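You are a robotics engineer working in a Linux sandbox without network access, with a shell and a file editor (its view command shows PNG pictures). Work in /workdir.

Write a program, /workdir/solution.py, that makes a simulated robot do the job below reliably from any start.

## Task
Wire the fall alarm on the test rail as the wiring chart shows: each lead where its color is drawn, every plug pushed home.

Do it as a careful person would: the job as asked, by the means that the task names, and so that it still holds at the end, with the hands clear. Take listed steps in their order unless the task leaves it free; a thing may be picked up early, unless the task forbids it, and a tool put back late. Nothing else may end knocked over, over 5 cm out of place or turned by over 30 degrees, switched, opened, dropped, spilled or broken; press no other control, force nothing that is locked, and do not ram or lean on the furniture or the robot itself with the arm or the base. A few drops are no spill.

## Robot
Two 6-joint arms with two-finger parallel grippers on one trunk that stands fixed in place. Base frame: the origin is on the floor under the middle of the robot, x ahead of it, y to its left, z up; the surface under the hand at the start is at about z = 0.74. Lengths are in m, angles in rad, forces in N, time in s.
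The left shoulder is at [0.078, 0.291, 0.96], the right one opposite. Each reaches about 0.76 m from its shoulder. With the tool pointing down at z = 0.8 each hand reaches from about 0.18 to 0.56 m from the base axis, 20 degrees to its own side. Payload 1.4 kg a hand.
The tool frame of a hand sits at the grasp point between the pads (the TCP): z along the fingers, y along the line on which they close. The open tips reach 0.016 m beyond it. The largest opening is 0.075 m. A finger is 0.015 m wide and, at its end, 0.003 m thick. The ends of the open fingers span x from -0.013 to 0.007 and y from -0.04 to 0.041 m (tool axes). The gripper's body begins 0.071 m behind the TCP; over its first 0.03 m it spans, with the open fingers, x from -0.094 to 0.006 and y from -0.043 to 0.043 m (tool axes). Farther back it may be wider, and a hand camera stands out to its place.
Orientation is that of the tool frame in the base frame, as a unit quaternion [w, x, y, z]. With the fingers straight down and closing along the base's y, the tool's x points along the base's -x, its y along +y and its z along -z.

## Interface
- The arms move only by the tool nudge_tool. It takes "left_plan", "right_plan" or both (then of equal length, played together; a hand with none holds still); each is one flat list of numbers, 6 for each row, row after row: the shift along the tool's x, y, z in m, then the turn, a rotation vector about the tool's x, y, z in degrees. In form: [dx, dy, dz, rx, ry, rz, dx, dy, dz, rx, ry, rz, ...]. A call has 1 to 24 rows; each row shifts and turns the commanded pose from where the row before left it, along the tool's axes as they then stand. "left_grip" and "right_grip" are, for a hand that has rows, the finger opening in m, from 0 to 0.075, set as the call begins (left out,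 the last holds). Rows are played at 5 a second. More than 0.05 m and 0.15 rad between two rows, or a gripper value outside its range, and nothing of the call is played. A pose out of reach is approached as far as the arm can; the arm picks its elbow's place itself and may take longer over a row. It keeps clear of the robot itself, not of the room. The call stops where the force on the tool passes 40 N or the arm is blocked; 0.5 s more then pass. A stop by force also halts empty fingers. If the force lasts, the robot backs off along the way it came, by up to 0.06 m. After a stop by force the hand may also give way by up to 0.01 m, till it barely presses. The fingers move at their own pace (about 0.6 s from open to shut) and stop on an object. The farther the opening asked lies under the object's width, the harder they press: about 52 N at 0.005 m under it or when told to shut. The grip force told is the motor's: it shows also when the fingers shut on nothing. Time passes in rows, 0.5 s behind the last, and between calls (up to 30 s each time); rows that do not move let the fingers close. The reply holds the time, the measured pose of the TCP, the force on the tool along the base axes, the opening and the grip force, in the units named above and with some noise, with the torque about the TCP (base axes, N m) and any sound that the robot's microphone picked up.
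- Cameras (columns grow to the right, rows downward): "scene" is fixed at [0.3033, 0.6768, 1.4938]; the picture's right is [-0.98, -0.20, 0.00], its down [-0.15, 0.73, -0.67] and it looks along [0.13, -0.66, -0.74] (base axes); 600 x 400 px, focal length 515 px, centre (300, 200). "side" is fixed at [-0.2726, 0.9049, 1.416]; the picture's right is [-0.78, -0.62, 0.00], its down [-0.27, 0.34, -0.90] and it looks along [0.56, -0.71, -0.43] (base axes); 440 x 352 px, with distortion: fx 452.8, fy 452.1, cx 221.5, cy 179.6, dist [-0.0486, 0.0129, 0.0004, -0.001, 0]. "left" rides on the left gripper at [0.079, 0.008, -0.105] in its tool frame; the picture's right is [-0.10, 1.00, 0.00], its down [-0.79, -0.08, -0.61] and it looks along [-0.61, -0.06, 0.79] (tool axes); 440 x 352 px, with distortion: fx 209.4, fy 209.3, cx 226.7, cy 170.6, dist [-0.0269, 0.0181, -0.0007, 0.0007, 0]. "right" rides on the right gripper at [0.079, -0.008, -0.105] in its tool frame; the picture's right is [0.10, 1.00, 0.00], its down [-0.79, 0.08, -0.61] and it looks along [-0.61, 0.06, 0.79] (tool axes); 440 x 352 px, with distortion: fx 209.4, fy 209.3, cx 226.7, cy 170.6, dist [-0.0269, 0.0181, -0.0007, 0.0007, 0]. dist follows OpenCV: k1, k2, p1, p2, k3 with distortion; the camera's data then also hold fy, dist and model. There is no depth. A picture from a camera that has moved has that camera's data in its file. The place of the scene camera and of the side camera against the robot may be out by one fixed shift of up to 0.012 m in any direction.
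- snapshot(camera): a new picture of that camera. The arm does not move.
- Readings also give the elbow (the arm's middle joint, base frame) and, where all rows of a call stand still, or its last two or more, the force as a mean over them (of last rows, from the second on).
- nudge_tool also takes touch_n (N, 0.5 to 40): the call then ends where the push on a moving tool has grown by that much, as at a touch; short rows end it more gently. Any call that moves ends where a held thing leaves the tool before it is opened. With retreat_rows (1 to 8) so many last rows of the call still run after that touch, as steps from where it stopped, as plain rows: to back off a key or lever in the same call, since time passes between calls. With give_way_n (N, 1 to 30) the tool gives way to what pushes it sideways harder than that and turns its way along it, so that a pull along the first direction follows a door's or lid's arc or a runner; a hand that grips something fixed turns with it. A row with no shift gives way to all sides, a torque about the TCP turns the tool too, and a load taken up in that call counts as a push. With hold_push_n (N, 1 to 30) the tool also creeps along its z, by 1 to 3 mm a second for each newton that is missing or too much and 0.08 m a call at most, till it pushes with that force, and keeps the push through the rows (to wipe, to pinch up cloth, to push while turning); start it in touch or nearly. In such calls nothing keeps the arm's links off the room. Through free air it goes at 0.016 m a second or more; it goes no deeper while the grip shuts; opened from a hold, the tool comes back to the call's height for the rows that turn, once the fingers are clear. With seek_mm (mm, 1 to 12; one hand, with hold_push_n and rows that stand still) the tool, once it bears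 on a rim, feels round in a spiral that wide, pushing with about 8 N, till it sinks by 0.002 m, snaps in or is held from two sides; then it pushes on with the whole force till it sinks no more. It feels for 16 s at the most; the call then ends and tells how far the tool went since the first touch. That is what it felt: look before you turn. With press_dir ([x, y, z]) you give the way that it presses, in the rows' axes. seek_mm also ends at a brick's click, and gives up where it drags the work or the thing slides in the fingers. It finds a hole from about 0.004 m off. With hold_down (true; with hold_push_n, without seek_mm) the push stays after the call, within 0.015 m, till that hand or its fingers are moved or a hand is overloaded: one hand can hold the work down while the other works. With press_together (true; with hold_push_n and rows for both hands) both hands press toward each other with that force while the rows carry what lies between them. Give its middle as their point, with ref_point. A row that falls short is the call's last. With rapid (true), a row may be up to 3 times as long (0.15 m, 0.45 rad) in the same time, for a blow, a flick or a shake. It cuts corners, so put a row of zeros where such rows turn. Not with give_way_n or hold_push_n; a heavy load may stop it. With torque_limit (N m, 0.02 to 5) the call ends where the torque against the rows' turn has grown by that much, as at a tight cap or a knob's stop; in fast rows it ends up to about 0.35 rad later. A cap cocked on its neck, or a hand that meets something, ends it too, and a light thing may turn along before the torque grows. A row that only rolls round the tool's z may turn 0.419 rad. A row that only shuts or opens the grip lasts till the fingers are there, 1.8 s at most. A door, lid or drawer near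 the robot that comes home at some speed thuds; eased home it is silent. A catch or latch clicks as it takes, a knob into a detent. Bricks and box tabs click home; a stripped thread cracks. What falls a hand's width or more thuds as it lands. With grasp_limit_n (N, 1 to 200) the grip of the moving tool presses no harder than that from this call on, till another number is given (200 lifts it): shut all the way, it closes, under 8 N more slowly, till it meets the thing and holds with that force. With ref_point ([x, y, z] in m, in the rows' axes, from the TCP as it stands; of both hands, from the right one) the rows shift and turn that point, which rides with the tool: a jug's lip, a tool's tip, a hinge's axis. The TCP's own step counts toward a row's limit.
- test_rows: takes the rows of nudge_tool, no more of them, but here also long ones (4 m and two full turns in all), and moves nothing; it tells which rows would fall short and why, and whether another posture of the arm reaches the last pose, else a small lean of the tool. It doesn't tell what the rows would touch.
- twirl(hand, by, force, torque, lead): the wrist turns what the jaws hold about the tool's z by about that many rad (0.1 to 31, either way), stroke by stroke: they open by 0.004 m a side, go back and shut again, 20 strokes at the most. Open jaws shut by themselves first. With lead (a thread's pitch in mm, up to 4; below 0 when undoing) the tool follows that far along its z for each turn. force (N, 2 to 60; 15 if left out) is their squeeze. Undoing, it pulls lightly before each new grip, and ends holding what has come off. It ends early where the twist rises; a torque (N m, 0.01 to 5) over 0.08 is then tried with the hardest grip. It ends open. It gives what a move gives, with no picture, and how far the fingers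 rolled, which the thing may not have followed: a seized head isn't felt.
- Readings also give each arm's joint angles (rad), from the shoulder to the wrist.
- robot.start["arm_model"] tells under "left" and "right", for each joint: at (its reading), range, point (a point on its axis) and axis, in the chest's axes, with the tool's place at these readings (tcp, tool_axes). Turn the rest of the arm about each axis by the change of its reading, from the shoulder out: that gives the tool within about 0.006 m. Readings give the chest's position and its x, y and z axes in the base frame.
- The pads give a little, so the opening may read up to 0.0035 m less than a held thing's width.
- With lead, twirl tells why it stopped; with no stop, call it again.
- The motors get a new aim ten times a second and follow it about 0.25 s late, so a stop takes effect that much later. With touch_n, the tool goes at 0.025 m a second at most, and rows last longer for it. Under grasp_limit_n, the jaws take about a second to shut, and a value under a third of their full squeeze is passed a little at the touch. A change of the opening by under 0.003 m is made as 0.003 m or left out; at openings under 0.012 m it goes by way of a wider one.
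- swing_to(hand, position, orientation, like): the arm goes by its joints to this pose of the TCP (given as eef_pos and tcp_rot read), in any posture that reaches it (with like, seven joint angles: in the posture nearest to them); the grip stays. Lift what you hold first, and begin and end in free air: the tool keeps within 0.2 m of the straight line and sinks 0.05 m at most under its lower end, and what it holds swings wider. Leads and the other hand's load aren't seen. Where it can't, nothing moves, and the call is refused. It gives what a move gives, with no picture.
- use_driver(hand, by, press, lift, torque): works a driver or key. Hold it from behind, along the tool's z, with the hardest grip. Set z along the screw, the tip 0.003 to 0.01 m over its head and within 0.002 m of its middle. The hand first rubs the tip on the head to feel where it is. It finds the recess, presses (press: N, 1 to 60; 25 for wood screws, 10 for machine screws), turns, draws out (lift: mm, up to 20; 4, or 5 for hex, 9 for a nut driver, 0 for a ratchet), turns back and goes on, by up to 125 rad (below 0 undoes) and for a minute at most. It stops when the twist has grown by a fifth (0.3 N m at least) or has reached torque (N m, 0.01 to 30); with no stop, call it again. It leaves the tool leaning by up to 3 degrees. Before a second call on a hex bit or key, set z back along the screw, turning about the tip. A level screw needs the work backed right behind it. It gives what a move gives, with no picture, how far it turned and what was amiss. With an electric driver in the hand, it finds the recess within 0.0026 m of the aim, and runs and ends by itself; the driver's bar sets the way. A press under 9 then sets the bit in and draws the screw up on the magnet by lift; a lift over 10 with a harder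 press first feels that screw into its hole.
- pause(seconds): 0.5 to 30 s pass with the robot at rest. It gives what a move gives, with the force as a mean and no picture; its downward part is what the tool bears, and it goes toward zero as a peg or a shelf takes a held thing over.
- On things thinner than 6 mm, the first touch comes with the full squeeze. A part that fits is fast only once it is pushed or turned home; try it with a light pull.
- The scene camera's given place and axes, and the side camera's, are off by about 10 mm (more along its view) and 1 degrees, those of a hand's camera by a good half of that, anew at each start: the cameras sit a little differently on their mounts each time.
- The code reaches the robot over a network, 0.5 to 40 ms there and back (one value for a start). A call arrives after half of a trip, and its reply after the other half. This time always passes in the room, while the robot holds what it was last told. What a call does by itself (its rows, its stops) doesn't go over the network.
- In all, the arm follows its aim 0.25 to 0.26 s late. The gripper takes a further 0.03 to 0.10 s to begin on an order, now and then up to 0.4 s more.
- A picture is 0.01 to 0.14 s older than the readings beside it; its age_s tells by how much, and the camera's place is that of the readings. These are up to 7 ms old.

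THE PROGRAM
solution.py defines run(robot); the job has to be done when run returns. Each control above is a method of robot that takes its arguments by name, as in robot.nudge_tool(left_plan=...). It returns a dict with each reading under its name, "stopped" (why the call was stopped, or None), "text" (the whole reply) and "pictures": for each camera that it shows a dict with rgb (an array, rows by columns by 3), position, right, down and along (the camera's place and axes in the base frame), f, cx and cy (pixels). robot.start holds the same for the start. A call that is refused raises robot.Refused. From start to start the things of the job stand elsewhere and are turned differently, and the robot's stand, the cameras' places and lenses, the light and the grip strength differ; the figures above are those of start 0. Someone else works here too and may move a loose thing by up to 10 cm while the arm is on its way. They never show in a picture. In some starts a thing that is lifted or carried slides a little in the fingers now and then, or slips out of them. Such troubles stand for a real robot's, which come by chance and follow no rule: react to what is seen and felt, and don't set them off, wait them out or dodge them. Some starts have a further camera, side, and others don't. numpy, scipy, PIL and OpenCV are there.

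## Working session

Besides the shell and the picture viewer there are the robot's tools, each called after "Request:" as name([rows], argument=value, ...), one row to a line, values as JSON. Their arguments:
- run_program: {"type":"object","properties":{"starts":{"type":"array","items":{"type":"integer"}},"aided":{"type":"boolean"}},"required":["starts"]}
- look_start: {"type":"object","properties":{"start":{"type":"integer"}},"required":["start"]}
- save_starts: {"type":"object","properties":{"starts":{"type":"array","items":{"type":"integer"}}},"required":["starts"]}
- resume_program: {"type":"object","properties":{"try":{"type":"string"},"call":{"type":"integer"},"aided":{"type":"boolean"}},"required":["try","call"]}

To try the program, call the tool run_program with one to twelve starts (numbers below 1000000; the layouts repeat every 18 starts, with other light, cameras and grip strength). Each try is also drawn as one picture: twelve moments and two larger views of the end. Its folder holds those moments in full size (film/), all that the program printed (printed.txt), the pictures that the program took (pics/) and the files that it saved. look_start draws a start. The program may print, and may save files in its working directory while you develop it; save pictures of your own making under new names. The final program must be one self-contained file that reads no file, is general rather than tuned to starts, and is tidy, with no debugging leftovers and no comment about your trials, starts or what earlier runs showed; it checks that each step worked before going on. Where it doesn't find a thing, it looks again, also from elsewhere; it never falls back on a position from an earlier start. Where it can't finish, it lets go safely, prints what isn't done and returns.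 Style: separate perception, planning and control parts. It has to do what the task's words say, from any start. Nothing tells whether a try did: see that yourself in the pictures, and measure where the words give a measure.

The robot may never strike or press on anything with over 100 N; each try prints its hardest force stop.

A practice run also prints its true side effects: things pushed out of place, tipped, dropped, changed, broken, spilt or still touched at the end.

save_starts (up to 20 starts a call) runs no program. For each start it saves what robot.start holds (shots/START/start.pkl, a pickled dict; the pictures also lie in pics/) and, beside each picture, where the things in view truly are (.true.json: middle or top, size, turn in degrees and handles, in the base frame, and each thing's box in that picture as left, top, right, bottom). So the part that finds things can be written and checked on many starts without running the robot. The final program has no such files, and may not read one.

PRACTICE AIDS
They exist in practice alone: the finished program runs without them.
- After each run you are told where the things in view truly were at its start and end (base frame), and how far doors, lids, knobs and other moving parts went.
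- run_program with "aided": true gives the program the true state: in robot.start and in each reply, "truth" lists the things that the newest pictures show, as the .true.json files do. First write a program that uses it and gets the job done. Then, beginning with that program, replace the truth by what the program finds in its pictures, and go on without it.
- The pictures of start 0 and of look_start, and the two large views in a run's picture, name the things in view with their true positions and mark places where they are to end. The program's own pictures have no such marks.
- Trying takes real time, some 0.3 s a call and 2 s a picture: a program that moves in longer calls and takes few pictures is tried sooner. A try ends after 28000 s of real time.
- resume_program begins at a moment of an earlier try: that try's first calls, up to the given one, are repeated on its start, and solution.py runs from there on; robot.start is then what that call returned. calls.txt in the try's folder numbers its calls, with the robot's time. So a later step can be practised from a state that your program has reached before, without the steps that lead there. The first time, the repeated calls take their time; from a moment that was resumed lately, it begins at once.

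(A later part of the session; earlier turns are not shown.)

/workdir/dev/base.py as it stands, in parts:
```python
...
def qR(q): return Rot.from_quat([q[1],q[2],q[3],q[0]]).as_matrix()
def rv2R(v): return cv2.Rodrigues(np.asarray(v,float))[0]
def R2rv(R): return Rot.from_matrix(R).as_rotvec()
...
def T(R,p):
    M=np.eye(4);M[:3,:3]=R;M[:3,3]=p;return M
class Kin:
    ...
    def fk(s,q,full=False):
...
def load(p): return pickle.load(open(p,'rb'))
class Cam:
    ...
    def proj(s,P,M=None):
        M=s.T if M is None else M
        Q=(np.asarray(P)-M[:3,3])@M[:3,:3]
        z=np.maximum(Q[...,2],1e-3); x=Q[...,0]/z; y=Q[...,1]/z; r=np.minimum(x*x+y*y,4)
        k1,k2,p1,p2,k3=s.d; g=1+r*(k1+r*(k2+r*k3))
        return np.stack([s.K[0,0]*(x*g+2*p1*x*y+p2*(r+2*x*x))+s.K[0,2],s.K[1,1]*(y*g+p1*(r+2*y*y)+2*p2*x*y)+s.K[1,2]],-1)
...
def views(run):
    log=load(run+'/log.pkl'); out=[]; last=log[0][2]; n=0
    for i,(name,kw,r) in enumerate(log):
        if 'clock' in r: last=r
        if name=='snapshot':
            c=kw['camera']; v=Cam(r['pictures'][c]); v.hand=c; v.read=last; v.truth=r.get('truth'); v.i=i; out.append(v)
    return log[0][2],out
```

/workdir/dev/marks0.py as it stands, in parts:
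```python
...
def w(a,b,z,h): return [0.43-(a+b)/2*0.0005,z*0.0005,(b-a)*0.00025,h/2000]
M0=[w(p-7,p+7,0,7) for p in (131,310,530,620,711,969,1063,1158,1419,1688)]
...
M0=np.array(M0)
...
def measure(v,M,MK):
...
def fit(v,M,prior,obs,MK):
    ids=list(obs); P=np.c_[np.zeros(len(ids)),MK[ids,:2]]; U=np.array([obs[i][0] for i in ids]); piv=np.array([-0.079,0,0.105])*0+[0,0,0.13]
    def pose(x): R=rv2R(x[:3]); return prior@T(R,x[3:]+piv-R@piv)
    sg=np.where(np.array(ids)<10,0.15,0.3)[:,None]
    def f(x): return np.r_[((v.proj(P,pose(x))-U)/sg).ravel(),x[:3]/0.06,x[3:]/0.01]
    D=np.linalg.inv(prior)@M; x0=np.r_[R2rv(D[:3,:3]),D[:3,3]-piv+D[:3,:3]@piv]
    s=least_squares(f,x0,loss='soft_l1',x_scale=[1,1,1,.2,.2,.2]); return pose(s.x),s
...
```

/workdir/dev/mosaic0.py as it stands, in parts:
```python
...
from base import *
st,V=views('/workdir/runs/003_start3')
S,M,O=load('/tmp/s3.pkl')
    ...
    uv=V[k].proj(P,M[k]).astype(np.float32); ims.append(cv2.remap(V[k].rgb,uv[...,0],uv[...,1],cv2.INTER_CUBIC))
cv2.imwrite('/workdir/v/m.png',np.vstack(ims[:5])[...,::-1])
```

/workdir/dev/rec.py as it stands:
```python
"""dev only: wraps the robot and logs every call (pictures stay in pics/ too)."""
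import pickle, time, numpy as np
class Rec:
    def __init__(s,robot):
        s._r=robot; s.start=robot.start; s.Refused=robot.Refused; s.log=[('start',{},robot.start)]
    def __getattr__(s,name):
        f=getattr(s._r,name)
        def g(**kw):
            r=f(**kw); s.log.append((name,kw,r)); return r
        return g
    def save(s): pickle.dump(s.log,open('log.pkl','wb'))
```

```bash
cd /workdir; cat > dev/ba.py <<'EOF'
import sys; sys.path.insert(0,'/workdir/dev')
from marks0 import *
from scipy.sparse import lil_matrix
res=load('/tmp/res0.pkl'); VV={r:views(f'/workdir/runs/003_start{r}')[1] for r in (0,3,14)}
MK=M0.copy(); res=[list(r) for r in res]
for rnd in range(3):
    use=[r for r in res if len(r[3])>=10]; n=len(MK)
    def un(x): return x[:2*n].reshape(n,2),[r[2]@T(rv2R(x[2*n+6*j:2*n+6*j+3]),x[2*n+6*j+3:2*n+6*j+6]) for j,r in enumerate(use)]
    def f(x):
        m,Ms=un(x); out=[]
        for r,M in zip(use,Ms):
            ids=list(r[3]); U=np.array([r[3][i][0] for i in ids]); out.append(((VV[r[0]][r[1]].proj(np.c_[np.zeros(len(ids)),m[ids]],M)-U)/np.where(np.array(ids)<10,0.15,0.3)[:,None]).ravel())
        out.append(np.r_[m[0,1],m[9,1],m[2,0]-m[4,0]-0.09,m[4,0]+m[5,0]]*1e5)
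        return np.concatenate(out)
    x0=np.r_[MK[:,:2].ravel(),np.zeros(6*len(use))]
    x=x0.copy()
    S=lil_matrix((len(f(x0)),len(x0)),dtype=int); row=0
    for j,r in enumerate(use):
        for i in r[3]: S[row:row+2,2*i:2*i+2]=1; S[row:row+2,2*n+6*j:2*n+6*j+6]=1; row+=2
    S[row:,:20]=1
    from scipy.optimize._numdiff import approx_derivative
    for it in range(8):
        e=f(x); J=approx_derivative(f,x,sparsity=S,abs_step=1e-6).toarray(); wt=1/(1+(e/1.5)**2); wt[-4:]=1
        x-=np.linalg.solve(J.T@(J*wt[:,None])+1e-3*np.eye(len(x)),J.T@(wt*e))
    m,Ms=un(x); MK[:,:2]=m; e=f(x)
    print(len(use),'median |res|',np.median(np.abs(e)))
    for r,M in zip(use,Ms): r[2]=M
    for r in res:
        v=VV[r[0]][r[1]]; pr=np.linalg.inv(r[4])@v.T
        for it in range(2):
            if len(r[3])>=4: r[2],s=fit(v,r[2],pr,r[3],MK)
            r[3]=measure(v,r[2],MK)
print(np.round(MK[:10,:2].T*1000,2)); print(np.round(np.diff(MK[:10,0])*1000,2)); print(np.round(MK[10:]*1000,2))
E={i:[] for i in range(n)}
for r in res:
    if len(r[3])<10: continue
    for i,o in r[3].items(): E[i].append(np.r_[VV[r[0]][r[1]].proj([0,*MK[i,:2]],r[2])-o[0],o[1]])
for i in E: a=np.array(E[i]); print(i,len(a),np.round(np.sqrt((a[:,:2]**2).mean(0)),2),np.round(np.percentile(a[:,2],[5,50,95]),2),end=' | ' if i%2==0 else '\n')
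pickle.dump((MK,res),open('/tmp/res1.pkl','wb'))
EOF
time python3 dev/ba.py
```

```text
91 median |res| 0.24103165928513212
99 median |res| 0.2328317337315866
99 median |res| 0.2320118085671652
[[ 3.5752e+02  2.6412e+02  1.5239e+02  1.0736e+02  6.2390e+01 -6.2390e+01
  -1.0717e+02 -1.5183e+02 -2.7199e+02 -3.9266e+02]
 [ 0.0000e+00 -1.0000e-02 -2.0000e-02  1.0000e-02 -3.0000e-02 -2.0000e-02
  -2.0000e-02 -2.0000e-02 -3.0000e-02 -0.0000e+00]]
[ -93.4  -111.73  -45.04  -44.96 -124.78  -44.78  -44.66 -120.16 -120.67]
[[ 358.51   40.45   10.      3.75]
 [ 357.51   29.56   20.25    3.75]
 [ 358.18   16.07   11.      4.  ]
 [ 263.42   40.35   17.25    3.75]
 [ 264.19   29.37   20.25    3.75]
 [ 264.7    16.     11.      4.  ]
 [ 152.44   65.96   20.5     6.5 ]
 [  83.29   66.52   40.25    6.5 ]
 [ 106.89   42.51   47.      9.  ]
 [ 153.36   15.84   11.      4.  ]
 [ 106.14   15.89   18.      4.  ]
 [  63.63   15.23   14.5     4.  ]
 [ -83.97   66.13   43.25    6.75]
 [-151.28   66.46   20.25    6.75]
 [-108.06   42.7    32.75    9.75]
 [ -62.09   15.57   11.75    4.  ]
 [-108.28   15.77   16.25    4.  ]
 [-152.4    15.92   18.75    4.  ]
 [-272.16   39.98   16.75    4.  ]
 [-271.73   29.15   16.75    4.  ]
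 [-270.29   15.48   19.25    4.  ]
 [-391.97   40.07   25.5     4.  ]
 [-391.72   29.21   15.75    4.  ]
 [-391.82   15.83   12.75    4.  ]]
0 38 [0.08 0.03] [0.22 0.5  0.55] | 1 48 [0.11 0.04] [0.26 0.43 0.49]
2 70 [0.05 0.04] [0.4  0.52 0.57] | 3 75 [0.05 0.04] [0.38 0.5  0.57]
4 72 [0.05 0.03] [0.39 0.49 0.57] | 5 70 [0.05 0.03] [0.39 0.49 0.58]
6 76 [0.06 0.04] [0.38 0.5  0.58] | 7 65 [0.06 0.04] [0.23 0.39 0.48]
8 46 [0.06 0.04] [0.27 0.49 0.58] | 9 24 [0.06 0.04] [0.24 0.33 0.38]
10 21 [0.18 0.11] [0.13 0.25 0.3 ] | 11 21 [0.44 0.05] [0.12 0.2  0.21]
12 24 [0.27 0.07] [0.14 0.16 0.18] | 13 27 [0.51 0.08] [0.12 0.18 0.23]
14 28 [0.62 0.09] [0.11 0.17 0.2 ] | 15 37 [0.37 0.15] [0.09 0.14 0.17]
16 32 [0.33 0.09] [0.16 0.2  0.26] | 17 37 [0.47 0.12] [0.24 0.28 0.34]
18 30 [0.82 0.17] [0.11 0.15 0.16] | 19 65 [0.2  0.07] [0.14 0.23 0.26]
20 66 [0.37 0.09] [0.13 0.16 0.19] | 21 63 [0.46 0.1 ] [0.1  0.13 0.16]
22 16 [0.25 0.08] [0.22 0.24 0.29] | 23 15 [0.27 0.08] [0.18 0.23 0.29]
24 38 [0.45 0.22] [0.21 0.26 0.34] | 25 61 [0.19 0.09] [0.12 0.16 0.2 ]
26 65 [0.35 0.08] [0.14 0.18 0.22] | 27 54 [0.31 0.09] [0.13 0.17 0.21]
28 30 [0.27 0.09] [0.11 0.18 0.26] | 29 27 [0.2  0.08] [0.11 0.14 0.17]
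30 31 [0.29 0.08] [0.09 0.14 0.18] | 31 13 [0.48 0.09] [0.14 0.19 0.25]
32 15 [0.23 0.07] [0.11 0.13 0.15] | 33 19 [0.12 0.07] [0.1  0.14 0.16]
real	0m32.913s
user	0m35.717s
sys	0m0.160s
```

```bash
cd /workdir; cat > dev/kerr.py <<'EOF'
import sys; sys.path.insert(0,'/workdir/dev')
from marks0 import *
MK,res=load('/tmp/res1.pkl'); SV={r:views(f'/workdir/runs/003_start{r}') for r in (0,3,14)}
# remove the projective drift
k=-0.0146; s=1.0031/(1-k*MK[:,0]); MK=MK.copy(); MK[:,0]*=s; MK[:,1]*=s
print(np.round(MK[:10,0]*1000,1))
D=[]
for run,kk,M,obs,W in res:
    if len(obs)<9: continue
    v=SV[run][1][kk]; pr=np.linalg.inv(W)@v.T
    for it in range(2):
        M,sol=fit(v,M,pr,obs,MK); obs=measure(v,M,MK)
    M,sol=fit(v,M,pr,obs,MK)
    h=v.hand; tool=T(qR(v.read[h+'_tcp_rot']),v.read[h+'_eef_pos']); q=np.array(v.read[h+'_joint angles'])[Kin.J]
    D.append(dict(run=run,k=kk,h=h,M=M,tool=tool,q=q,cam=v.T,W=W,obs=obs,n=len(obs)))
pickle.dump((MK,D),open('/tmp/D.pkl','wb'))
np.set_printoptions(suppress=True,linewidth=200)
for d in D:
    if d['run']!=3: continue
    X=np.linalg.inv(d['tool'])@d['cam']; tt=d['W']@d['M']@np.linalg.inv(X); E=np.linalg.inv(d['tool'])@tt
    print(d['h'][0],d['k'],d['n'],'q',np.round(d['q'],2),'rot',np.round(np.degrees(R2rv(E[:3,:3])),1),'pos',np.round((tt[:3,3]-d['tool'][:3,3])*1000,1),'fk',np.round((Kin(SV[3][0],d['h']).fk(d['q'])-d['tool'])[:3,3]*1000,1))
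EOF
time python3 dev/kerr.py
```

```text
[ 356.8  263.9  152.5  107.5   62.5  -62.6 -107.7 -152.6 -273.9 -396.1]
l 0 20 q [ 0.37 -0.05  1.78  1.26  1.62  0.36] rot [ 0.1 -2.3  0.4] pos [ -0.6 -12.2 -11.6] fk [-0.1 -0.1 -0.2]
l 2 10 q [-0.19 -0.    2.14  1.    1.58 -0.19] rot [-0.5 -2.7  0.4] pos [ -5.6 -13.6 -12.3] fk [-0.2  0.1 -0.4]
l 3 10 q [-0.19 -0.    2.14  1.    1.58 -0.19] rot [-0.5 -2.7  0.3] pos [ -6.8 -13.2 -11.6] fk [ 0.1 -0.1 -0.2]
l 4 10 q [-0.19 -0.    2.14  1.    1.58 -0.19] rot [-0.6 -3.   0.2] pos [ -8.3 -13.2 -12.5] fk [ 0.3  0.  -0. ]
l 5 10 q [-0.19 -0.    2.14  1.    1.58 -0.19] rot [-0.5 -2.6  0.3] pos [ -6.2 -14.  -11.8] fk [ 0.1 -0.   0. ]
l 6 15 q [-0.2  -0.14  2.17  0.7   1.5  -0.19] rot [-1.6 -2.4  1. ] pos [ -8.5 -10.   -6.3] fk [-0.1  0.2  0.2]
l 7 19 q [ 0.2  -0.17  2.19  0.7   1.64  0.17] rot [-0.9 -2.8  0.6] pos [ -4.4 -10.3  -7.5] fk [ 0.1  0.3 -0. ]
l 8 25 q [ 0.54 -0.02  2.06  0.71  1.77  0.49] rot [-0.5 -2.2  0.4] pos [  1.1 -10.1  -6.8] fk [-0.1  0.  -0.6]
l 9 20 q [0.79 0.23 1.77 0.82 1.86 0.73] rot [-0.3 -2.4  0.3] pos [ 3.5 -8.9 -9.8] fk [-0.1  0.2 -0.1]
l 10 10 q [0.79 0.49 1.83 0.43 1.92 0.73] rot [-0.6 -2.5  0.3] pos [ 6.9 -5.5 -6.7] fk [ 0.1  0.5 -0.5]
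l 11 17 q [0.63 0.34 2.1  0.28 1.88 0.57] rot [-0.8 -1.6  0.4] pos [ 4.2 -7.2 -3. ] fk [-0.1 -0.1 -0.3]
l 12 11 q [0.41 0.2  2.3  0.18 1.78 0.37] rot [-1.  -1.9  0.5] pos [ 1.1 -8.  -2.3] fk [-0.2 -0.2 -0.1]
l 14 10 q [-0.15  0.11  2.4   0.12  1.51 -0.12] rot [-1.7 -2.6  0.9] pos [-6.5 -7.7 -3.3] fk [-0.1 -0.  -0.1]
l 15 9 q [-0.13  0.31  2.3   0.03  1.51 -0.12] rot [-1.8 -2.3  0.8] pos [-7.3 -5.4 -1.5] fk [-0.   0.1 -0.1]
l 17 10 q [0.36 0.37 2.2  0.06 1.74 0.3 ] rot [-1.  -2.6  0.7] pos [ 0.4 -6.1 -1.9] fk [ 0.1  0.2 -0.3]
l 18 15 q [0.56 0.47 2.02 0.18 1.83 0.48] rot [-0.8 -1.8  0.6] pos [ 3.7 -4.9 -2.2] fk [-0.2 -0.3 -0.3]
l 20 9 q [0.77 0.46 1.98 0.45 1.82 0.73] rot [-0.3 -2.4  0.2] pos [ 8.7 -8.5 -8.2] fk [-0.3  0.7 -0.8]
l 23 13 q [ 0.13  0.12  2.38  0.25  1.42 -0.35] rot [-2.3 -1.8  1.2] pos [  1.6 -12.6  -2.8] fk [-0.5  0.  -0.2]
l 24 15 q [ 0.08  0.22  2.2   0.45  1.23 -0.91] rot [-4.  -1.2  1.8] pos [  0.7 -15.7  -5.3] fk [ 0.4 -0.1  0.1]
l 27 12 q [ 0.56  0.34  2.14  0.27  1.43 -0.3 ] rot [-2.5 -1.6  1.1] pos [  8.9 -13.2  -4.3] fk [0.  0.1 0.1]
l 28 13 q [0.63 0.31 2.11 0.36 1.81 0.57] rot [-0.4 -0.8  0.3] pos [ 6.4 -7.8 -1.7] fk [-0.1  0.1  0.1]
l 32 12 q [0.33 0.35 2.08 0.48 1.4  0.38] rot [-0.1 -3.   1.2] pos [ 3.4 -8.4 -8.8] fk [0.9 0.2 0.2]
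l 33 13 q [0.   0.09 2.   1.07 1.56 0.01] rot [-0.1 -3.2  0.2] pos [ -6.8 -14.7 -13. ] fk [-0.4  0.5 -0.2]
r 34 20 q [ 0.37 -0.05  1.79  1.26  1.62  0.36] rot [ 2.2 -1.4 -2.2] pos [ 18.9  -3.8 -19.2] fk [-0.2 -0.2 -0.1]
r 40 14 q [-0.19 -0.15  2.18  0.7   1.5  -0.18] rot [ 0.7  0.5 -2.2] pos [ 26.9   2.6 -16.8] fk [ 0.4  0.1 -0.2]
r 41 18 q [ 0.2  -0.18  2.2   0.69  1.65  0.17] rot [ 1.2 -0.7 -1.9] pos [ 22.1   0.  -15.8] fk [-0.3 -0.1 -0.2]
r 42 25 q [ 0.54 -0.02  2.06  0.71  1.78  0.49] rot [ 1.2 -1.5 -2. ] pos [ 19.1  -2.1 -14.7] fk [-0.1 -0.5 -0.4]
r 43 18 q [0.78 0.22 1.78 0.81 1.86 0.73] rot [ 1.1 -1.8 -2.2] pos [ 15.8  -3.5 -14.4] fk [ 0.   0.  -0.3]
r 44 11 q [0.79 0.49 1.83 0.43 1.92 0.73] rot [ 0.8 -2.1 -2. ] pos [ 14.2  -2.8 -12.5] fk [-0.4 -0.3 -0.7]
r 45 16 q [0.64 0.35 2.1  0.28 1.88 0.57] rot [ 1.  -1.6 -2.2] pos [ 17.2  -0.1 -12.2] fk [-0.2 -0.  -0.7]
r 46 13 q [0.42 0.21 2.29 0.18 1.79 0.37] rot [ 1.  -0.1 -2.1] pos [21.3  1.9 -9.6] fk [ 0.3 -0.2 -0.5]
r 48 9 q [-0.14  0.11  2.41  0.12  1.51 -0.12] rot [ 0.8 -0.8 -1.6] pos [ 26.7   6.4 -16.5] fk [-0.5 -0.1 -0.4]
r 52 13 q [0.56 0.47 2.02 0.18 1.83 0.49] rot [ 0.8 -1.7 -2.1] pos [ 16.4   1.5 -11.3] fk [ 0.1 -0.3 -0.1]
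r 55 13 q [0.54 0.26 2.27 0.33 1.76 0.52] rot [ 1.6 -1.2 -2.3] pos [ 21.3  -2.4 -11.9] fk [-0.1 -0.4 -0.3]
r 58 11 q [ 0.08  0.22  2.21  0.45  1.23 -0.92] rot [ 0.5  2.6 -2.2] pos [ 16.7   4.3 -13.1] fk [-0.1 -0.4 -0.2]
r 61 13 q [ 0.56  0.34  2.15  0.26  1.43 -0.3 ] rot [ 2.1  1.2 -2.2] pos [ 12.2  -2.1 -15. ] fk [-0.3  0.3 -0.4]
r 62 10 q [0.63 0.32 2.11 0.36 1.82 0.58] rot [ 1.2 -1.6 -2.2] pos [ 18.9  -2.7 -13. ] fk [ 0.2  0.4 -0.1]
r 63 11 q [0.77 0.49 1.81 0.7  1.98 1.25] rot [-1.4 -4.7 -1.5] pos [ 17.4  -6.  -17.3] fk [-0.1  0.2 -0.2]
r 66 10 q [0.33 0.35 2.08 0.48 1.4  0.38] rot [ 2.5 -1.4 -2.5] pos [ 16.6   1.1 -18.6] fk [-0.2  0.2 -0.4]
real	0m7.364s
user	0m7.345s
sys	0m0.180s
```

```bash
cd /workdir; cat > dev/kfit.py <<'EOF'
import sys; sys.path.insert(0,'/workdir/dev')
from marks0 import *
np.set_printoptions(suppress=True,linewidth=220)
MK,D=load('/tmp/D.pkl'); SV={r:views(f'/workdir/runs/003_start{r}') for r in (0,3,14)}
def torques(K,q):
    M,J,P=K.fk(q,True); A=J[3:].T
    hand=M[:3,3]+M[:3,:3]@[-0.035,0,-0.11]
    ms=[(1,1.2,(P[1]+P[2])/2),(2,1.0,(P[2]+P[3])/2),(3,0.45,P[4]),(4,0.4,P[5]),(5,0.75,hand)]
    return np.array([sum(m*A[i]@np.cross(c-P[i],[0,0,-9.81]) for j,m,c in ms if j>=i) for i in range(6)])
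for run in (0,3,14):
  st,V=SV[run]; dd=[d for d in D if d['run']==run]; K={h:Kin(st,h) for h in('left','right')}
  for d in dd:
    d['tau']=torques(K[d['h']],d['q']); d['X']=np.linalg.inv(d['tool'])@d['cam']; d['F']=np.linalg.inv(K[d['h']].fk(d['q']))@d['tool']
  for name,use in (('offsets+mount',(1,0,0)),('+compl',(1,1,0)),('+backlash',(1,1,1))):
    def pred(x,d):
        W=T(rv2R([0,0,x[2]]),[0,0,0])@T(np.eye(3),[0,0,0]); W=dd[0]['W']@T(rv2R([0,0,x[2]]),[x[0],x[1],x[3]])
        y=x[4:28] if d['h']=='left' else x[28:52]
        dq=y[:6]+use[1]*y[12:18]*d['tau']+use[2]*y[18:24]*np.tanh(d['tau']/0.02)
        return np.linalg.inv(W)@K[d['h']].fk(d['q']+dq)@d['F']@d['X']@T(rv2R(y[6:9]),y[9:12])
    sg=np.r_[1,1,1,0.002,np.tile(np.r_[[0.03]*6,[0.01]*3,[0.004]*3,0.01,0.003,0.003,0.01,0.02,0.05,[0.01]*6],2)]
    def f(x):
        out=[]
        for d in dd:
            ids=list(d['obs']); U=np.array([d['obs'][i][0] for i in ids]); s=np.where(np.array(ids)[:,None]<10,[0.2,0.2],[0.6,0.25])
            out.append(((V[d['k']].proj(np.c_[np.zeros(len(ids)),MK[ids,:2]],pred(x,d))-U)/s).ravel())
        return np.r_[np.concatenate(out),x/sg]
    s=least_squares(f,np.zeros(52),x_scale=sg.clip(0,0.03),loss='soft_l1',max_nfev=40); x=s.x
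    E=[]
    for d in dd:
        a=pred(x,d)@np.linalg.inv(d['X']); b=d['M']@np.linalg.inv(d['X']); E.append(np.r_[np.degrees(R2rv(a[:3,:3].T@b[:3,:3])),(b-a)[:3,3]*1000])
    E=np.array(E); print(run,name,'cost %.0f n %d'%(s.cost,len(s.fun)),'rms',np.round(np.sqrt((E**2).mean(0)),2),'max',np.round(np.abs(E).max(0),1),'rail',np.round((dd[0]['W']@T(rv2R([0,0,x[2]]),[x[0],x[1],x[3]]))[:3,3],4))
    for y in (x[4:28],x[28:52]): print('    off',np.round(np.degrees(y[:6]),2),'cam',np.round(np.degrees(y[6:9]),2),np.round(y[9:12]*1000,1),'c',np.round(np.degrees(y[12:18]),2) if use[1] else '','b',np.round(np.degrees(y[18:24]),2) if use[2] else '')
print(np.round(np.array([d['tau'] for d in dd])[::4],2))
EOF
time python3 dev/kfit.py
```

```text
0 offsets+mount cost 1567 n 1222 rms [0.7  2.41 0.32 4.96 1.58 8.31] max [ 2.4  3.5  1.  11.6  4.5 14. ] rail [0.5198 0.0208 0.7727]
    off [-0.06 -0.32  2.52 -1.73 -1.51  1.29] cam [-0.04  0.83  0.01] [-13.3   4.2  -5. ] c  b 
    off [ 0.73 -0.17  2.17 -0.89  0.71 -1.82] cam [-0.09  0.42 -0.66] [ 1.   3.3 -8.4] c  b 
0 +compl cost 1131 n 1222 rms [0.55 2.17 0.28 4.35 1.18 7.45] max [ 1.6  3.2  0.6 10.7  3.6 12.6] rail [0.5182 0.0209 0.776 ]
    off [ 0.31 -2.94  2.81 -1.03 -1.29  1.39] cam [ 0.11  0.72 -0.05] [-11.1   3.1  -1.1] c [-0.    0.15 -0.    0.49  1.39  1.37] b 
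    off [ 0.82 -2.92  2.8  -0.66  0.81 -1.18] cam [ 0.04  0.54 -1.19] [ 2.1  0.8 -5.9] c [  0.     0.14   0.01   0.5    0.81 -26.37] b 
0 +backlash cost 1092 n 1222 rms [0.54 2.16 0.29 4.35 1.16 7.4 ] max [ 1.6  3.2  0.9 10.6  3.6 12.6] rail [0.5181 0.0211 0.7751]
    off [ 0.38 -2.71  2.67 -1.04 -1.27  1.42] cam [ 0.1   0.71 -0.05] [-10.5   2.6  -0.8] c [ 0.    0.15 -0.    0.51  1.27  0.85] b [-0.   -0.17  0.17 -0.07  0.02  0.01]
    off [ 0.89 -2.67  2.65 -0.81  0.85 -1.25] cam [ 0.08  0.43 -1.08] [ 2.6  0.2 -6. ] c [ 0.    0.14  0.03  0.44 -1.27  0.52] b [ 0.   -0.17  0.17 -0.08  0.14 -1.12]
3 offsets+mount cost 1558 n 1118 rms [0.65 1.91 0.3  3.81 1.44 6.11] max [ 2.   3.2  1.   8.   3.6 10.6] rail [ 0.5223 -0.0307  0.7747]
    off [ 1.46 -0.44  1.58 -2.29 -0.55 -3.09] cam [0.49 0.38 0.11] [0.3 4.6 2.3] c  b 
    off [ 0.43 -0.17  1.73 -0.05  2.44  2.52] cam [ 0.43  0.1  -0.47] [6.7 1.  4.2] c  b 
3 +compl cost 1168 n 1118 rms [0.43 1.58 0.26 2.88 1.21 5.09] max [1.4 3.2 0.9 5.2 2.7 9.8] rail [ 0.5214 -0.0318  0.7801]
    off [ 1.55 -3.22  1.8  -1.66 -0.43 -2.92] cam [0.63 0.22 0.35] [-0.1  4.5  5.2] c [0.   0.16 0.03 0.36 1.79 3.99] b 
    off [ 0.46 -3.03  2.42  0.09  2.62  2.75] cam [ 0.73  0.09 -0.77] [7.5 0.  5.8] c [ -0.     0.15   0.01   0.28  -0.03 -31.27] b 
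3 +backlash cost 1095 n 1118 rms [0.42 1.54 0.3  2.98 1.17 4.95] max [1.4 3.  1.2 5.6 2.8 9.6] rail [ 0.5205 -0.0324  0.7786]
    off [ 1.77 -2.82  1.78 -1.91 -0.36 -2.85] cam [0.64 0.23 0.33] [0.4 4.4 5. ] c [0.   0.15 0.05 0.33 0.02 0.48] b [ 0.   -0.17  0.14 -0.14  0.15 -0.02]
    off [ 0.56 -2.99  2.56 -0.31  2.65  2.85] cam [ 0.89 -0.04 -0.79] [ 7.6 -0.9  5.2] c [-0.    0.16  0.02  0.2  -2.84  0.72] b [ 0.   -0.17  0.17 -0.03  0.18 -1.62]
14 offsets+mount cost 1360 n 938 rms [0.86 2.23 0.42 4.78 1.67 5.19] max [2.7 3.1 1.1 9.4 7.2 9. ] rail [0.4729 0.0307 0.7766]
    off [-0.28 -0.45  1.71  0.03 -0.38  2.65] cam [0.1  0.96 0.08] [-6.3 -0.8  7.5] c  b 
    off [ 0.73 -0.08  1.66 -2.24 -2.03  0.53] cam [ 0.32 -0.25 -0.41] [5.9 6.1 5.7] c  b 
14 +compl cost 942 n 938 rms [0.66 1.73 0.38 3.76 1.57 4.18] max [2.2 2.5 1.2 8.2 6.1 7.3] rail [0.4716 0.0308 0.7813]
    off [-0.13 -3.29  1.86  0.57 -0.08  2.91] cam [0.12 0.7  0.27] [-5.8 -1.9  9.9] c [-0.    0.19  0.04  0.42  1.4  -1.61] b 
    off [ 0.58 -3.2   2.47 -1.64 -2.05  0.55] cam [ 0.3  -0.34 -0.7 ] [8.1 3.8 8.3] c [ 0.    0.17 -0.04  0.26  2.06  2.26] b 
14 +backlash cost 931 n 938 rms [0.66 1.7  0.38 3.77 1.53 4.11] max [2.2 2.5 1.2 8.5 6.1 7.3] rail [0.4715 0.0313 0.7816]
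    off [-0.11 -3.13  1.74  0.46 -0.03  2.97] cam [0.13 0.71 0.24] [-5.5 -1.5  9.2] c [-0.    0.19  0.05  0.35  0.27  0.47] b [ 0.   -0.17  0.14  0.05  0.08 -0.24]
    off [ 0.65 -3.04  2.21 -1.49 -2.03  0.38] cam [ 0.28 -0.44 -0.58] [8.3 3.8 8.4] c [ 0.    0.17 -0.03  0.26  1.37  0.55] b [ 0.   -0.17  0.16 -0.13  0.07  0.11]
[[ 0.    5.35  5.55  0.37 -0.   -0.  ]
 [ 0.    5.01  5.05  0.12 -0.02  0.  ]
 [ 0.    7.59  5.78  0.68 -0.11 -0.  ]
 [ 0.    6.59  4.52  0.59 -0.07  0.  ]
 [ 0.    8.91  5.    0.39 -0.16 -0.  ]
 [ 0.    4.96  5.06  0.13 -0.02  0.  ]
 [ 0.    7.57  5.78  0.67 -0.11 -0.  ]
 [ 0.    6.59  4.81  0.58  0.13  0.  ]]
real	0m52.659s
user	1m8.136s
sys	0m0.133s
```

```bash
cd /workdir
cat > dev/kfit2.py <<'EOF'
import sys; sys.path.insert(0,'/workdir/dev')
from marks0 import *
np.set_printoptions(suppress=True,linewidth=220)
MK,D=load('/tmp/D.pkl'); SV={r:views(f'/workdir/runs/003_start{r}') for r in (0,3,14)}
def torques(K,q):
    M,J,P=K.fk(q,True); A=J[3:].T
    hand=M[:3,3]+M[:3,:3]@[-0.035,0,-0.11]
    ms=[(1,1.2,(P[1]+P[2])/2),(2,1.0,(P[2]+P[3])/2),(3,0.45,P[4]),(4,0.4,P[5]),(5,0.75,hand)]
    return np.array([sum(m*A[i]@np.cross(c-P[i],[0,0,-9.81]) for j,m,c in ms if j>=i) for i in range(6)])
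def gn(f,x,sg,its=8,c=2.0):
    for it in range(its):
        e=f(x); J=np.array([(f(x+np.eye(len(x))[i]*1e-6)-e)/1e-6 for i in range(len(x))]).T; w=1/(1+(e/c)**2) if it>1 else np.ones(len(e))
        H=J.T@(J*w[:,None])+np.diag(1/sg**2); x=x-np.linalg.solve(H,J.T@(w*e)+x/sg**2)
    return x,f(x),np.sqrt(np.diag(np.linalg.inv(H)))
if __name__=='__main__':
 for run in (0,3,14):
  st,V=SV[run]; dd=[d for d in D if d['run']==run]; K={h:Kin(st,h) for h in('left','right')}
  for d in dd:
    d['tau']=torques(K[d['h']],d['q']); d['X']=np.linalg.inv(d['tool'])@d['cam']; d['F']=np.linalg.inv(K[d['h']].fk(d['q']))@d['tool']
  for name,free in (('fixed',0),('free',1)):
    def Wf(x): return dd[0]['W']@T(rv2R([x[52],x[53],x[2]]),[x[0],x[1],x[3]])
    def pred(x,d):
        y=x[4:28] if d['h']=='left' else x[28:52]
        dq=y[:6]+y[12:18]*d['tau']+y[18:24]*np.tanh(d['tau']/0.02)
        return np.linalg.inv(Wf(x))@K[d['h']].fk(d['q']+dq)@d['F']@d['X']@T(rv2R(y[6:9]),y[9:12])
    sg=np.r_[1,1,1,0.002,np.tile(np.r_[[0.03]*6,[0.01]*3,[0.004]*3,0.01,0.003,0.003,0.01,0.02,0.05,[0.01]*6],2),np.array([0.05,0.05,0.05,0.05,0.003])*max(free,1e-5)]
    def f(x):
        out=[]
        for d in dd:
            ids=list(d['obs']); U=np.array([d['obs'][i][0] for i in ids]); s=np.where(np.array(ids)[:,None]<10,[0.2,0.2],[0.6,0.25])
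            P=np.c_[(np.array(ids)<10)*x[56],MK[ids,:2]*(1+x[54])*[1,1+x[55]]]
            out.append(((V[d['k']].proj(P,pred(x,d))-U)/s).ravel())
        return np.concatenate(out)
    x,e,sd=gn(f,np.zeros(57),sg)
    E=[]
    for d in dd:
        a=pred(x,d)@np.linalg.inv(d['X']); b=d['M']@np.linalg.inv(d['X']); E.append(np.r_[np.degrees(R2rv(a[:3,:3].T@b[:3,:3])),(b-a)[:3,3]*1000])
    E=np.array(E); print(run,name,'med %.2f rms %.2f'%(np.median(abs(e)),e.std()),'mean',np.round(E.mean(0),2),'std',np.round(E.std(0),2),'rail',np.round(Wf(x)[:3,3],4),'roll,pitch',np.round(np.degrees(x[52:54]),2),'scale,aspect,depth',np.round(x[54:],4))
    for y in (x[4:28],x[28:52]): print('    off',np.round(np.degrees(y[:6]),2),'cam',np.round(np.degrees(y[6:9]),2),np.round(y[9:12]*1000,1),'c',np.round(np.degrees(y[12:18]),2),'b',np.round(np.degrees(y[18:24]),2))
EOF
time python3 dev/kfit2.py
```

```text
0 fixed med 0.97 rms 2.17 mean [ 0.03 -2.   -0.04 -3.28 -0.37 -6.85] std [0.54 0.84 0.31 2.93 1.12 2.8 ] rail [0.5182 0.0215 0.7752] roll,pitch [-0.  0.] scale,aspect,depth [ 0.  0. -0.]
    off [ 0.35 -2.66  2.53 -0.95 -1.27  1.81] cam [0.11 0.45 0.26] [-9.4  2.4 -0.5] c [ 0.    0.15 -0.    0.55  1.5   0.65] b [ 0.   -0.3   0.28 -0.08 -0.   -0.01]
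    off [ 0.87 -2.46  2.45 -0.89  0.85 -1.67] cam [ 0.17  0.2  -0.76] [ 4.   0.6 -6.5] c [ 0.    0.13  0.04  0.39 -1.78 -0.15] b [ 0.   -0.27  0.27 -0.1   0.14 -1.44]
0 free med 0.63 rms 1.60 mean [ 0.01 -0.64 -0.02  5.91 -0.55 -5.63] std [0.24 0.6  0.17 1.71 5.34 2.79] rail [0.5316 0.0211 0.7712] roll,pitch [-0.18  1.39] scale,aspect,depth [ 0.0231 -0.0005 -0.0003]
    off [-0.07 -0.67  1.14 -0.76 -1.06  1.4 ] cam [-0.11  0.29 -0.13] [-6.7 -0.9 -2.1] c [ 0.    0.07 -0.08  0.62  1.17  0.83] b [ 0.   -0.07  0.13 -0.02 -0.03 -0.01]
    off [ 0.28 -0.2   0.87 -0.26  1.05 -2.29] cam [-0.04  0.4  -0.49] [-0.2  0.1 -8.8] c [ 0.    0.06 -0.07  0.49 -0.14  0.51] b [ 0.   -0.02  0.1  -0.03  0.07 -0.46]
3 fixed med 0.99 rms 2.34 mean [-0.08 -1.41  0.04 -1.92  0.02 -4.55] std [0.4  0.62 0.3  2.26 1.15 1.97] rail [ 0.521  -0.0319  0.7779] roll,pitch [-0.  0.] scale,aspect,depth [ 0.  0. -0.]
    off [ 1.73 -2.56  1.69 -1.92 -0.33 -2.66] cam [0.59 0.12 0.48] [0.9 4.1 5. ] c [ 0.    0.15  0.06  0.31 -0.06  0.42] b [ 0.   -0.28  0.19 -0.21  0.17 -0.02]
    off [ 0.46 -2.67  2.33 -0.36  2.63  2.62] cam [ 0.9  -0.08 -0.65] [ 8.5 -1.   5.4] c [ 0.    0.15  0.03  0.2  -2.64 -0.23] b [ 0.   -0.3   0.26 -0.04  0.14 -1.76]
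3 free med 0.71 rms 1.62 mean [-0.05 -0.44 -0.02  7.39 -2.64 -5.31] std [0.22 0.51 0.17 1.17 5.99 2.35] rail [ 0.5367 -0.0334  0.7733] roll,pitch [0.01 1.  ] scale,aspect,depth [ 0.0282 -0.0011 -0.0003]
    off [ 1.24 -0.52 -0.04 -1.38 -0.11 -3.13] cam [ 0.47 -0.01  0.09] [4.3 0.2 3.7] c [ 0.    0.07 -0.05  0.55  0.56  0.62] b [ 0.   -0.06 -0.   -0.11  0.08 -0.02]
    off [-0.03 -0.31  0.22  0.75  2.87  1.94] cam [ 0.34  0.16 -0.16] [ 2.7 -4.9  5.8] c [ 0.    0.06 -0.09  0.7  -0.01  0.85] b [ 0.   -0.03  0.02  0.08  0.09 -0.36]
14 fixed med 1.13 rms 2.28 mean [-0.02 -1.59 -0.18 -2.7  -0.54 -3.82] std [0.66 0.51 0.34 2.52 1.48 1.4 ] rail [0.4716 0.0315 0.7812] roll,pitch [0. 0.] scale,aspect,depth [ 0.  0. -0.]
    off [-0.12 -2.94  1.66  0.44 -0.02  3.04] cam [0.14 0.62 0.3 ] [-5.1 -1.7  9.4] c [0.   0.19 0.06 0.37 0.4  0.42] b [ 0.   -0.33  0.18  0.05  0.06 -0.2 ]
    off [ 0.67 -2.89  2.04 -1.39 -1.98  0.53] cam [ 0.17 -0.39 -0.65] [8.4 2.9 8.6] c [ 0.    0.17 -0.01  0.23  1.26  0.48] b [ 0.   -0.32  0.23 -0.15  0.1   0.12]
14 free med 0.69 rms 1.62 mean [-0.07 -0.32 -0.09  4.77 -0.58 -3.96] std [0.29 0.38 0.23 1.75 5.65 1.5 ] rail [0.4837 0.031  0.7779] roll,pitch [0.02 1.4 ] scale,aspect,depth [ 0.023  -0.0016 -0.0003]
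    off [-0.72 -0.95  0.16  0.92  0.17  2.71] cam [0.03 0.4  0.17] [-3.7 -3.8  8. ] c [ 0.    0.11 -0.05  0.61  0.94  0.57] b [ 0.   -0.11  0.02  0.1  -0.01 -0.04]
    off [ 0.29 -0.84  0.34 -1.18 -1.63 -0.25] cam [ 0.16 -0.14  0.05] [3.2 2.4 6.2] c [ 0.    0.11 -0.04  0.3   0.86  0.72] b [ 0.   -0.09  0.04 -0.13  0.01  0.21]
real	0m18.576s
user	0m23.235s
sys	0m0.216s
```

```bash
cd /workdir
cat > /tmp/a.py <<'EOF'
import sys; sys.path.insert(0,'/workdir/dev')
from base import *
st,V=views('/workdir/runs/003_start3')
ims=[]
for k in (5,3):
    v=V[k]; print(v.read['left_grip_width']); g=(255*(v.rgb/255.)**0.55).astype(np.uint8)
    im=cv2.resize(g[::-1,::-1][0:235,10:370],None,fx=4,fy=4,interpolation=cv2.INTER_CUBIC).copy()
    for x in range(0,im.shape[1],100): cv2.line(im,(x,0),(x,10),(255,0,255)); cv2.putText(im,str(x),(x,22),0,0.4,(255,0,255))
    for y in range(0,im.shape[0],100): cv2.line(im,(0,y),(10,y),(255,0,255)); cv2.putText(im,str(y),(12,y+4),0,0.4,(255,0,255))
    ims.append(im)
cv2.imwrite('/workdir/v/m.png',ims[0][...,::-1]); 
im=cv2.imread('/workdir/shots/3/pics/000_scene.png')[40:280,60:360]; im2=cv2.imread('/workdir/shots/0/pics/000_scene.png')[50:200,290:500]
a=cv2.resize((255*(im/255.)**0.5).astype(np.uint8),None,fx=3,fy=3,interpolation=cv2.INTER_CUBIC); b=cv2.resize((255*(im2/255.)**0.5).astype(np.uint8),None,fx=4.8,fy=4.8,interpolation=cv2.INTER_CUBIC)
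cv2.imwrite('/workdir/v/m2.png',np.hstack([a,b]))
EOF
python3 /tmp/a.py
```

```text
0.0751
0.0151
```

View /workdir/v/m.png

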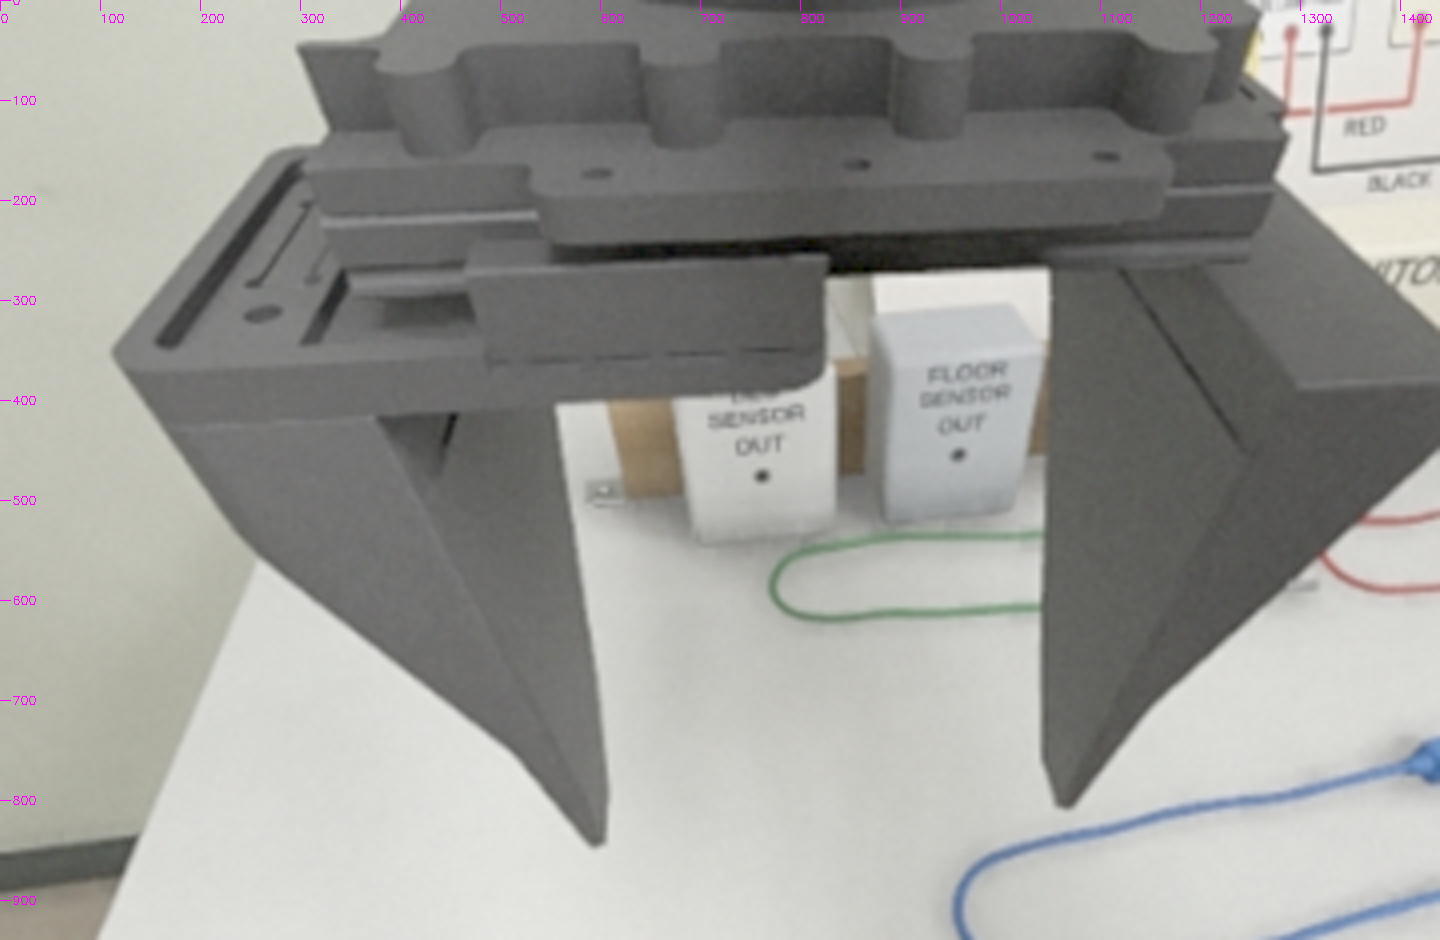

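View /workdir/v/m2.png

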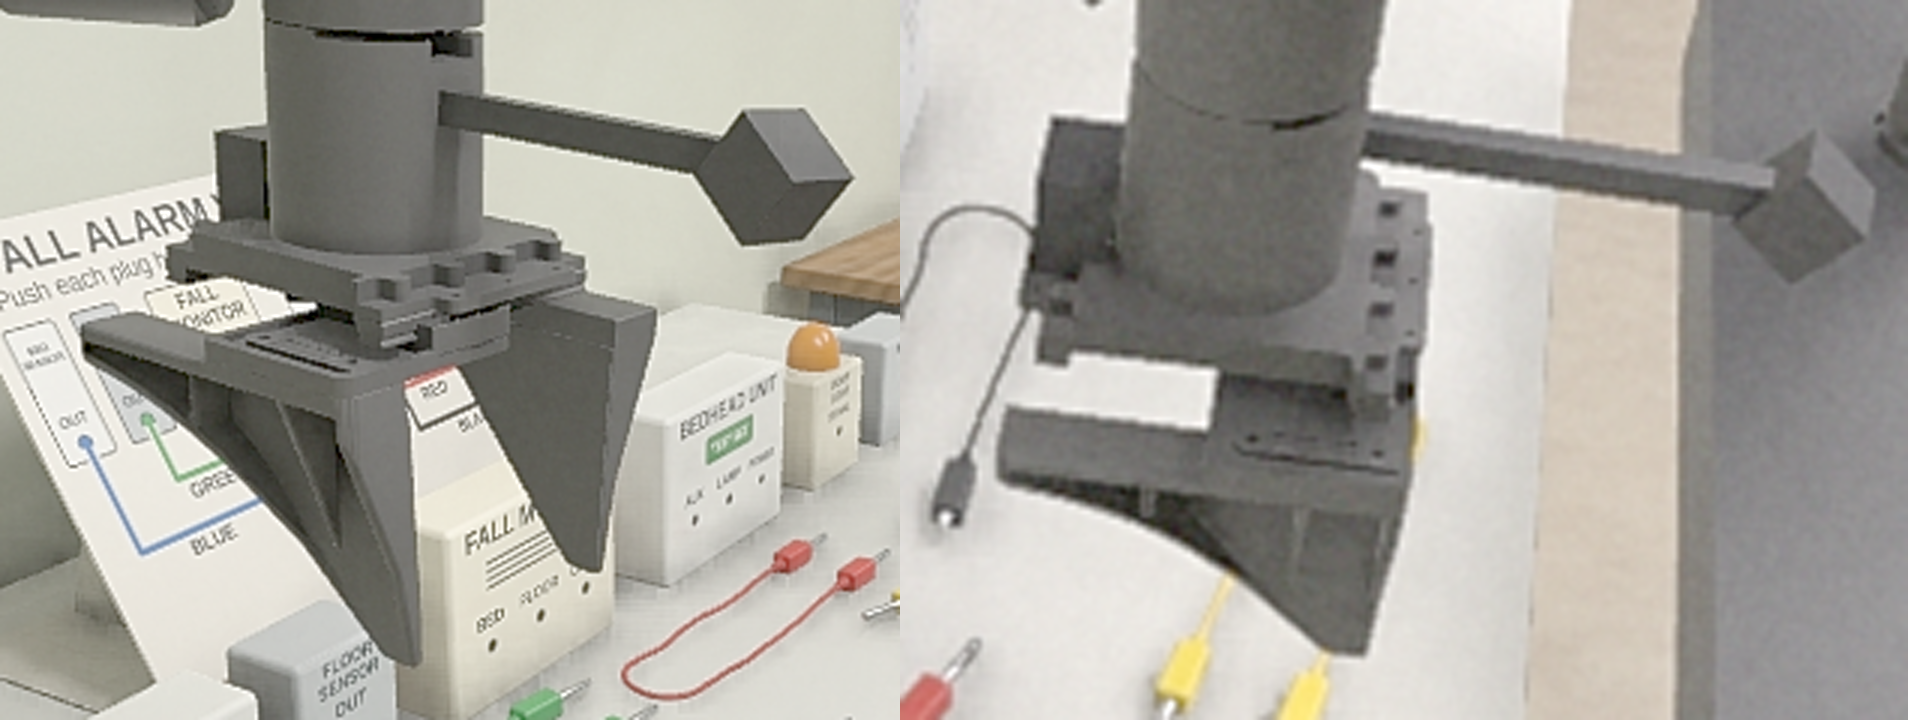

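```bash
cd /workdir; cat > /tmp/a.py <<'EOF'
import sys; sys.path.insert(0,'/workdir/dev')
from base import *
np.set_printoptions(suppress=True,linewidth=220,precision=1)
ALL=[]
for run in (0,3,14):
  st,V=views(f'/workdir/runs/003_start{run}')
  for h,k0,sg in (('left',1,1),('right',35,-1)):
    vs=V[k0:k0+5]; ws=np.array([v.read[h+'_grip_width'] for v in vs])
    v=vs[0]; X=np.linalg.inv(T(qR(v.read[h+'_tcp_rot']),v.read[h+'_eef_pos']))@v.T
    th=np.radians(np.arange(24,62,0.05)); t=np.arange(-0.9,0.9,0.001)
    d=np.stack([-np.sin(th)[:,None]+0*t,sg*t+0*th[:,None],np.cos(th)[:,None]+0*t],-1)
    uv=v.proj(X[:3,3]+d,X).astype(np.float32)
    R=[cv2.remap(cv2.GaussianBlur(u.rgb.max(2).astype(np.float32),(0,0),0.5),uv[...,0],uv[...,1],cv2.INTER_LINEAR) for u in vs]
    def runs(row):
        m=row<115; e=np.flatnonzero(np.diff(m.astype(int))); 
        if m[0]: e=e[1:]
        return [(t[a],t[b]) for a,b in zip(e[::2],e[1::2])]
    # tip row of the open fingers
    tip=min(i for i in range(len(th)) if all(len([r for r in runs(R[4][j]) if 0.12<abs(r[0])<0.45])>=2 for j in range(i,i+40)))
    a=runs(R[4][tip+6]); sp=np.mean(a[-1])-np.mean(a[0]); rho=0.078/sp
    print(run,h,np.round(X[:3,3]*1000),'tip angle %.2f'%np.degrees(th[tip]),'rho %.1f'%(rho*1000),'tip xz',(X[:3,3][[0,2]]+rho*np.array([-np.sin(th[tip]),np.cos(th[tip])]))*1000,'y %.1f'%(1000*(sg*X[1,3]+rho*(np.mean(a[-1])+np.mean(a[0]))/2)),len(a))
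    rows=[]
    for dth in (0.5,1,2,3,4,5,6,8,10,13,16,20,24):
        i=tip+int(dth/0.05); E=[];W=[]
        for u,w in zip(R,ws):
            r=[x for x in runs(u[i]) if x[1]-x[0]>0.012]
            if len(r)==2 and w>0.02: E.append([r[0][0],r[0][1],r[1][0],r[1][1]]);W.append(w/2)
        if len(E)<3: rows.append(np.full(6,np.nan)); continue
        E=np.array(E);W=np.array(W); out=[]
        for a,b in ((0,3),(1,2)):
            s,c=np.polyfit(W,(E[:,b]-E[:,a])/2,1); r=1/s
            if a==1: r=np.mean(W/((E[:,b]-E[:,a])/2))
            out+=[-r*np.sin(th[i])+rho*np.sin(th[tip]),r*np.cos(th[i])-rho*np.cos(th[tip]),c/s]
        rows.append(np.array(out)*1000)
    ALL.append(rows)
print('relative to tip: outer ridge dx dz thick | inner ridge dx dz (0)'); print(np.nanmedian(ALL,0))
EOF
python3 /tmp/a.py 2>&1 | grep -v Warn
```

```text
0 left [  79.    8. -104.] tip angle 31.40 rho 76.4 tip xz [ 39.2 -39. ] y -11.4 3
0 right [  79.   -7. -105.] tip angle 31.55 rho 149.0 tip xz [ 1.3 22.3] y -0.4 2
3 left [  79.    7. -104.] tip angle 30.55 rho 74.6 tip xz [ 41.  -39.8] y -16.4 3
Traceback (most recent call last):
  File "/tmp/a.py", line 19, in <module>
    tip=min(i for i in range(len(th)) if all(len([r for r in runs(R[4][j]) if 0.12<abs(r[0])<0.45])>=2 for j in range(i,i+40)))
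  File "/tmp/a.py", line 19, in <genexpr>
    tip=min(i for i in range(len(th)) if all(len([r for r in runs(R[4][j]) if 0.12<abs(r[0])<0.45])>=2 for j in range(i,i+40)))
                                         ~~~^^^^^^^^^^^^^^^^^^^^^^^^^^^^^^^^^^^^^^^^^^^^^^^^^^^^^^^^^^^^^^^^^^^^^^^^^^^^^^^^^^
  File "/tmp/a.py", line 19, in <genexpr>
    tip=min(i for i in range(len(th)) if all(len([r for r in runs(R[4][j]) if 0.12<abs(r[0])<0.45])>=2 for j in range(i,i+40)))
                                                                  ~~~~^^^
IndexError: index 760 is out of bounds for axis 0 with size 760
```

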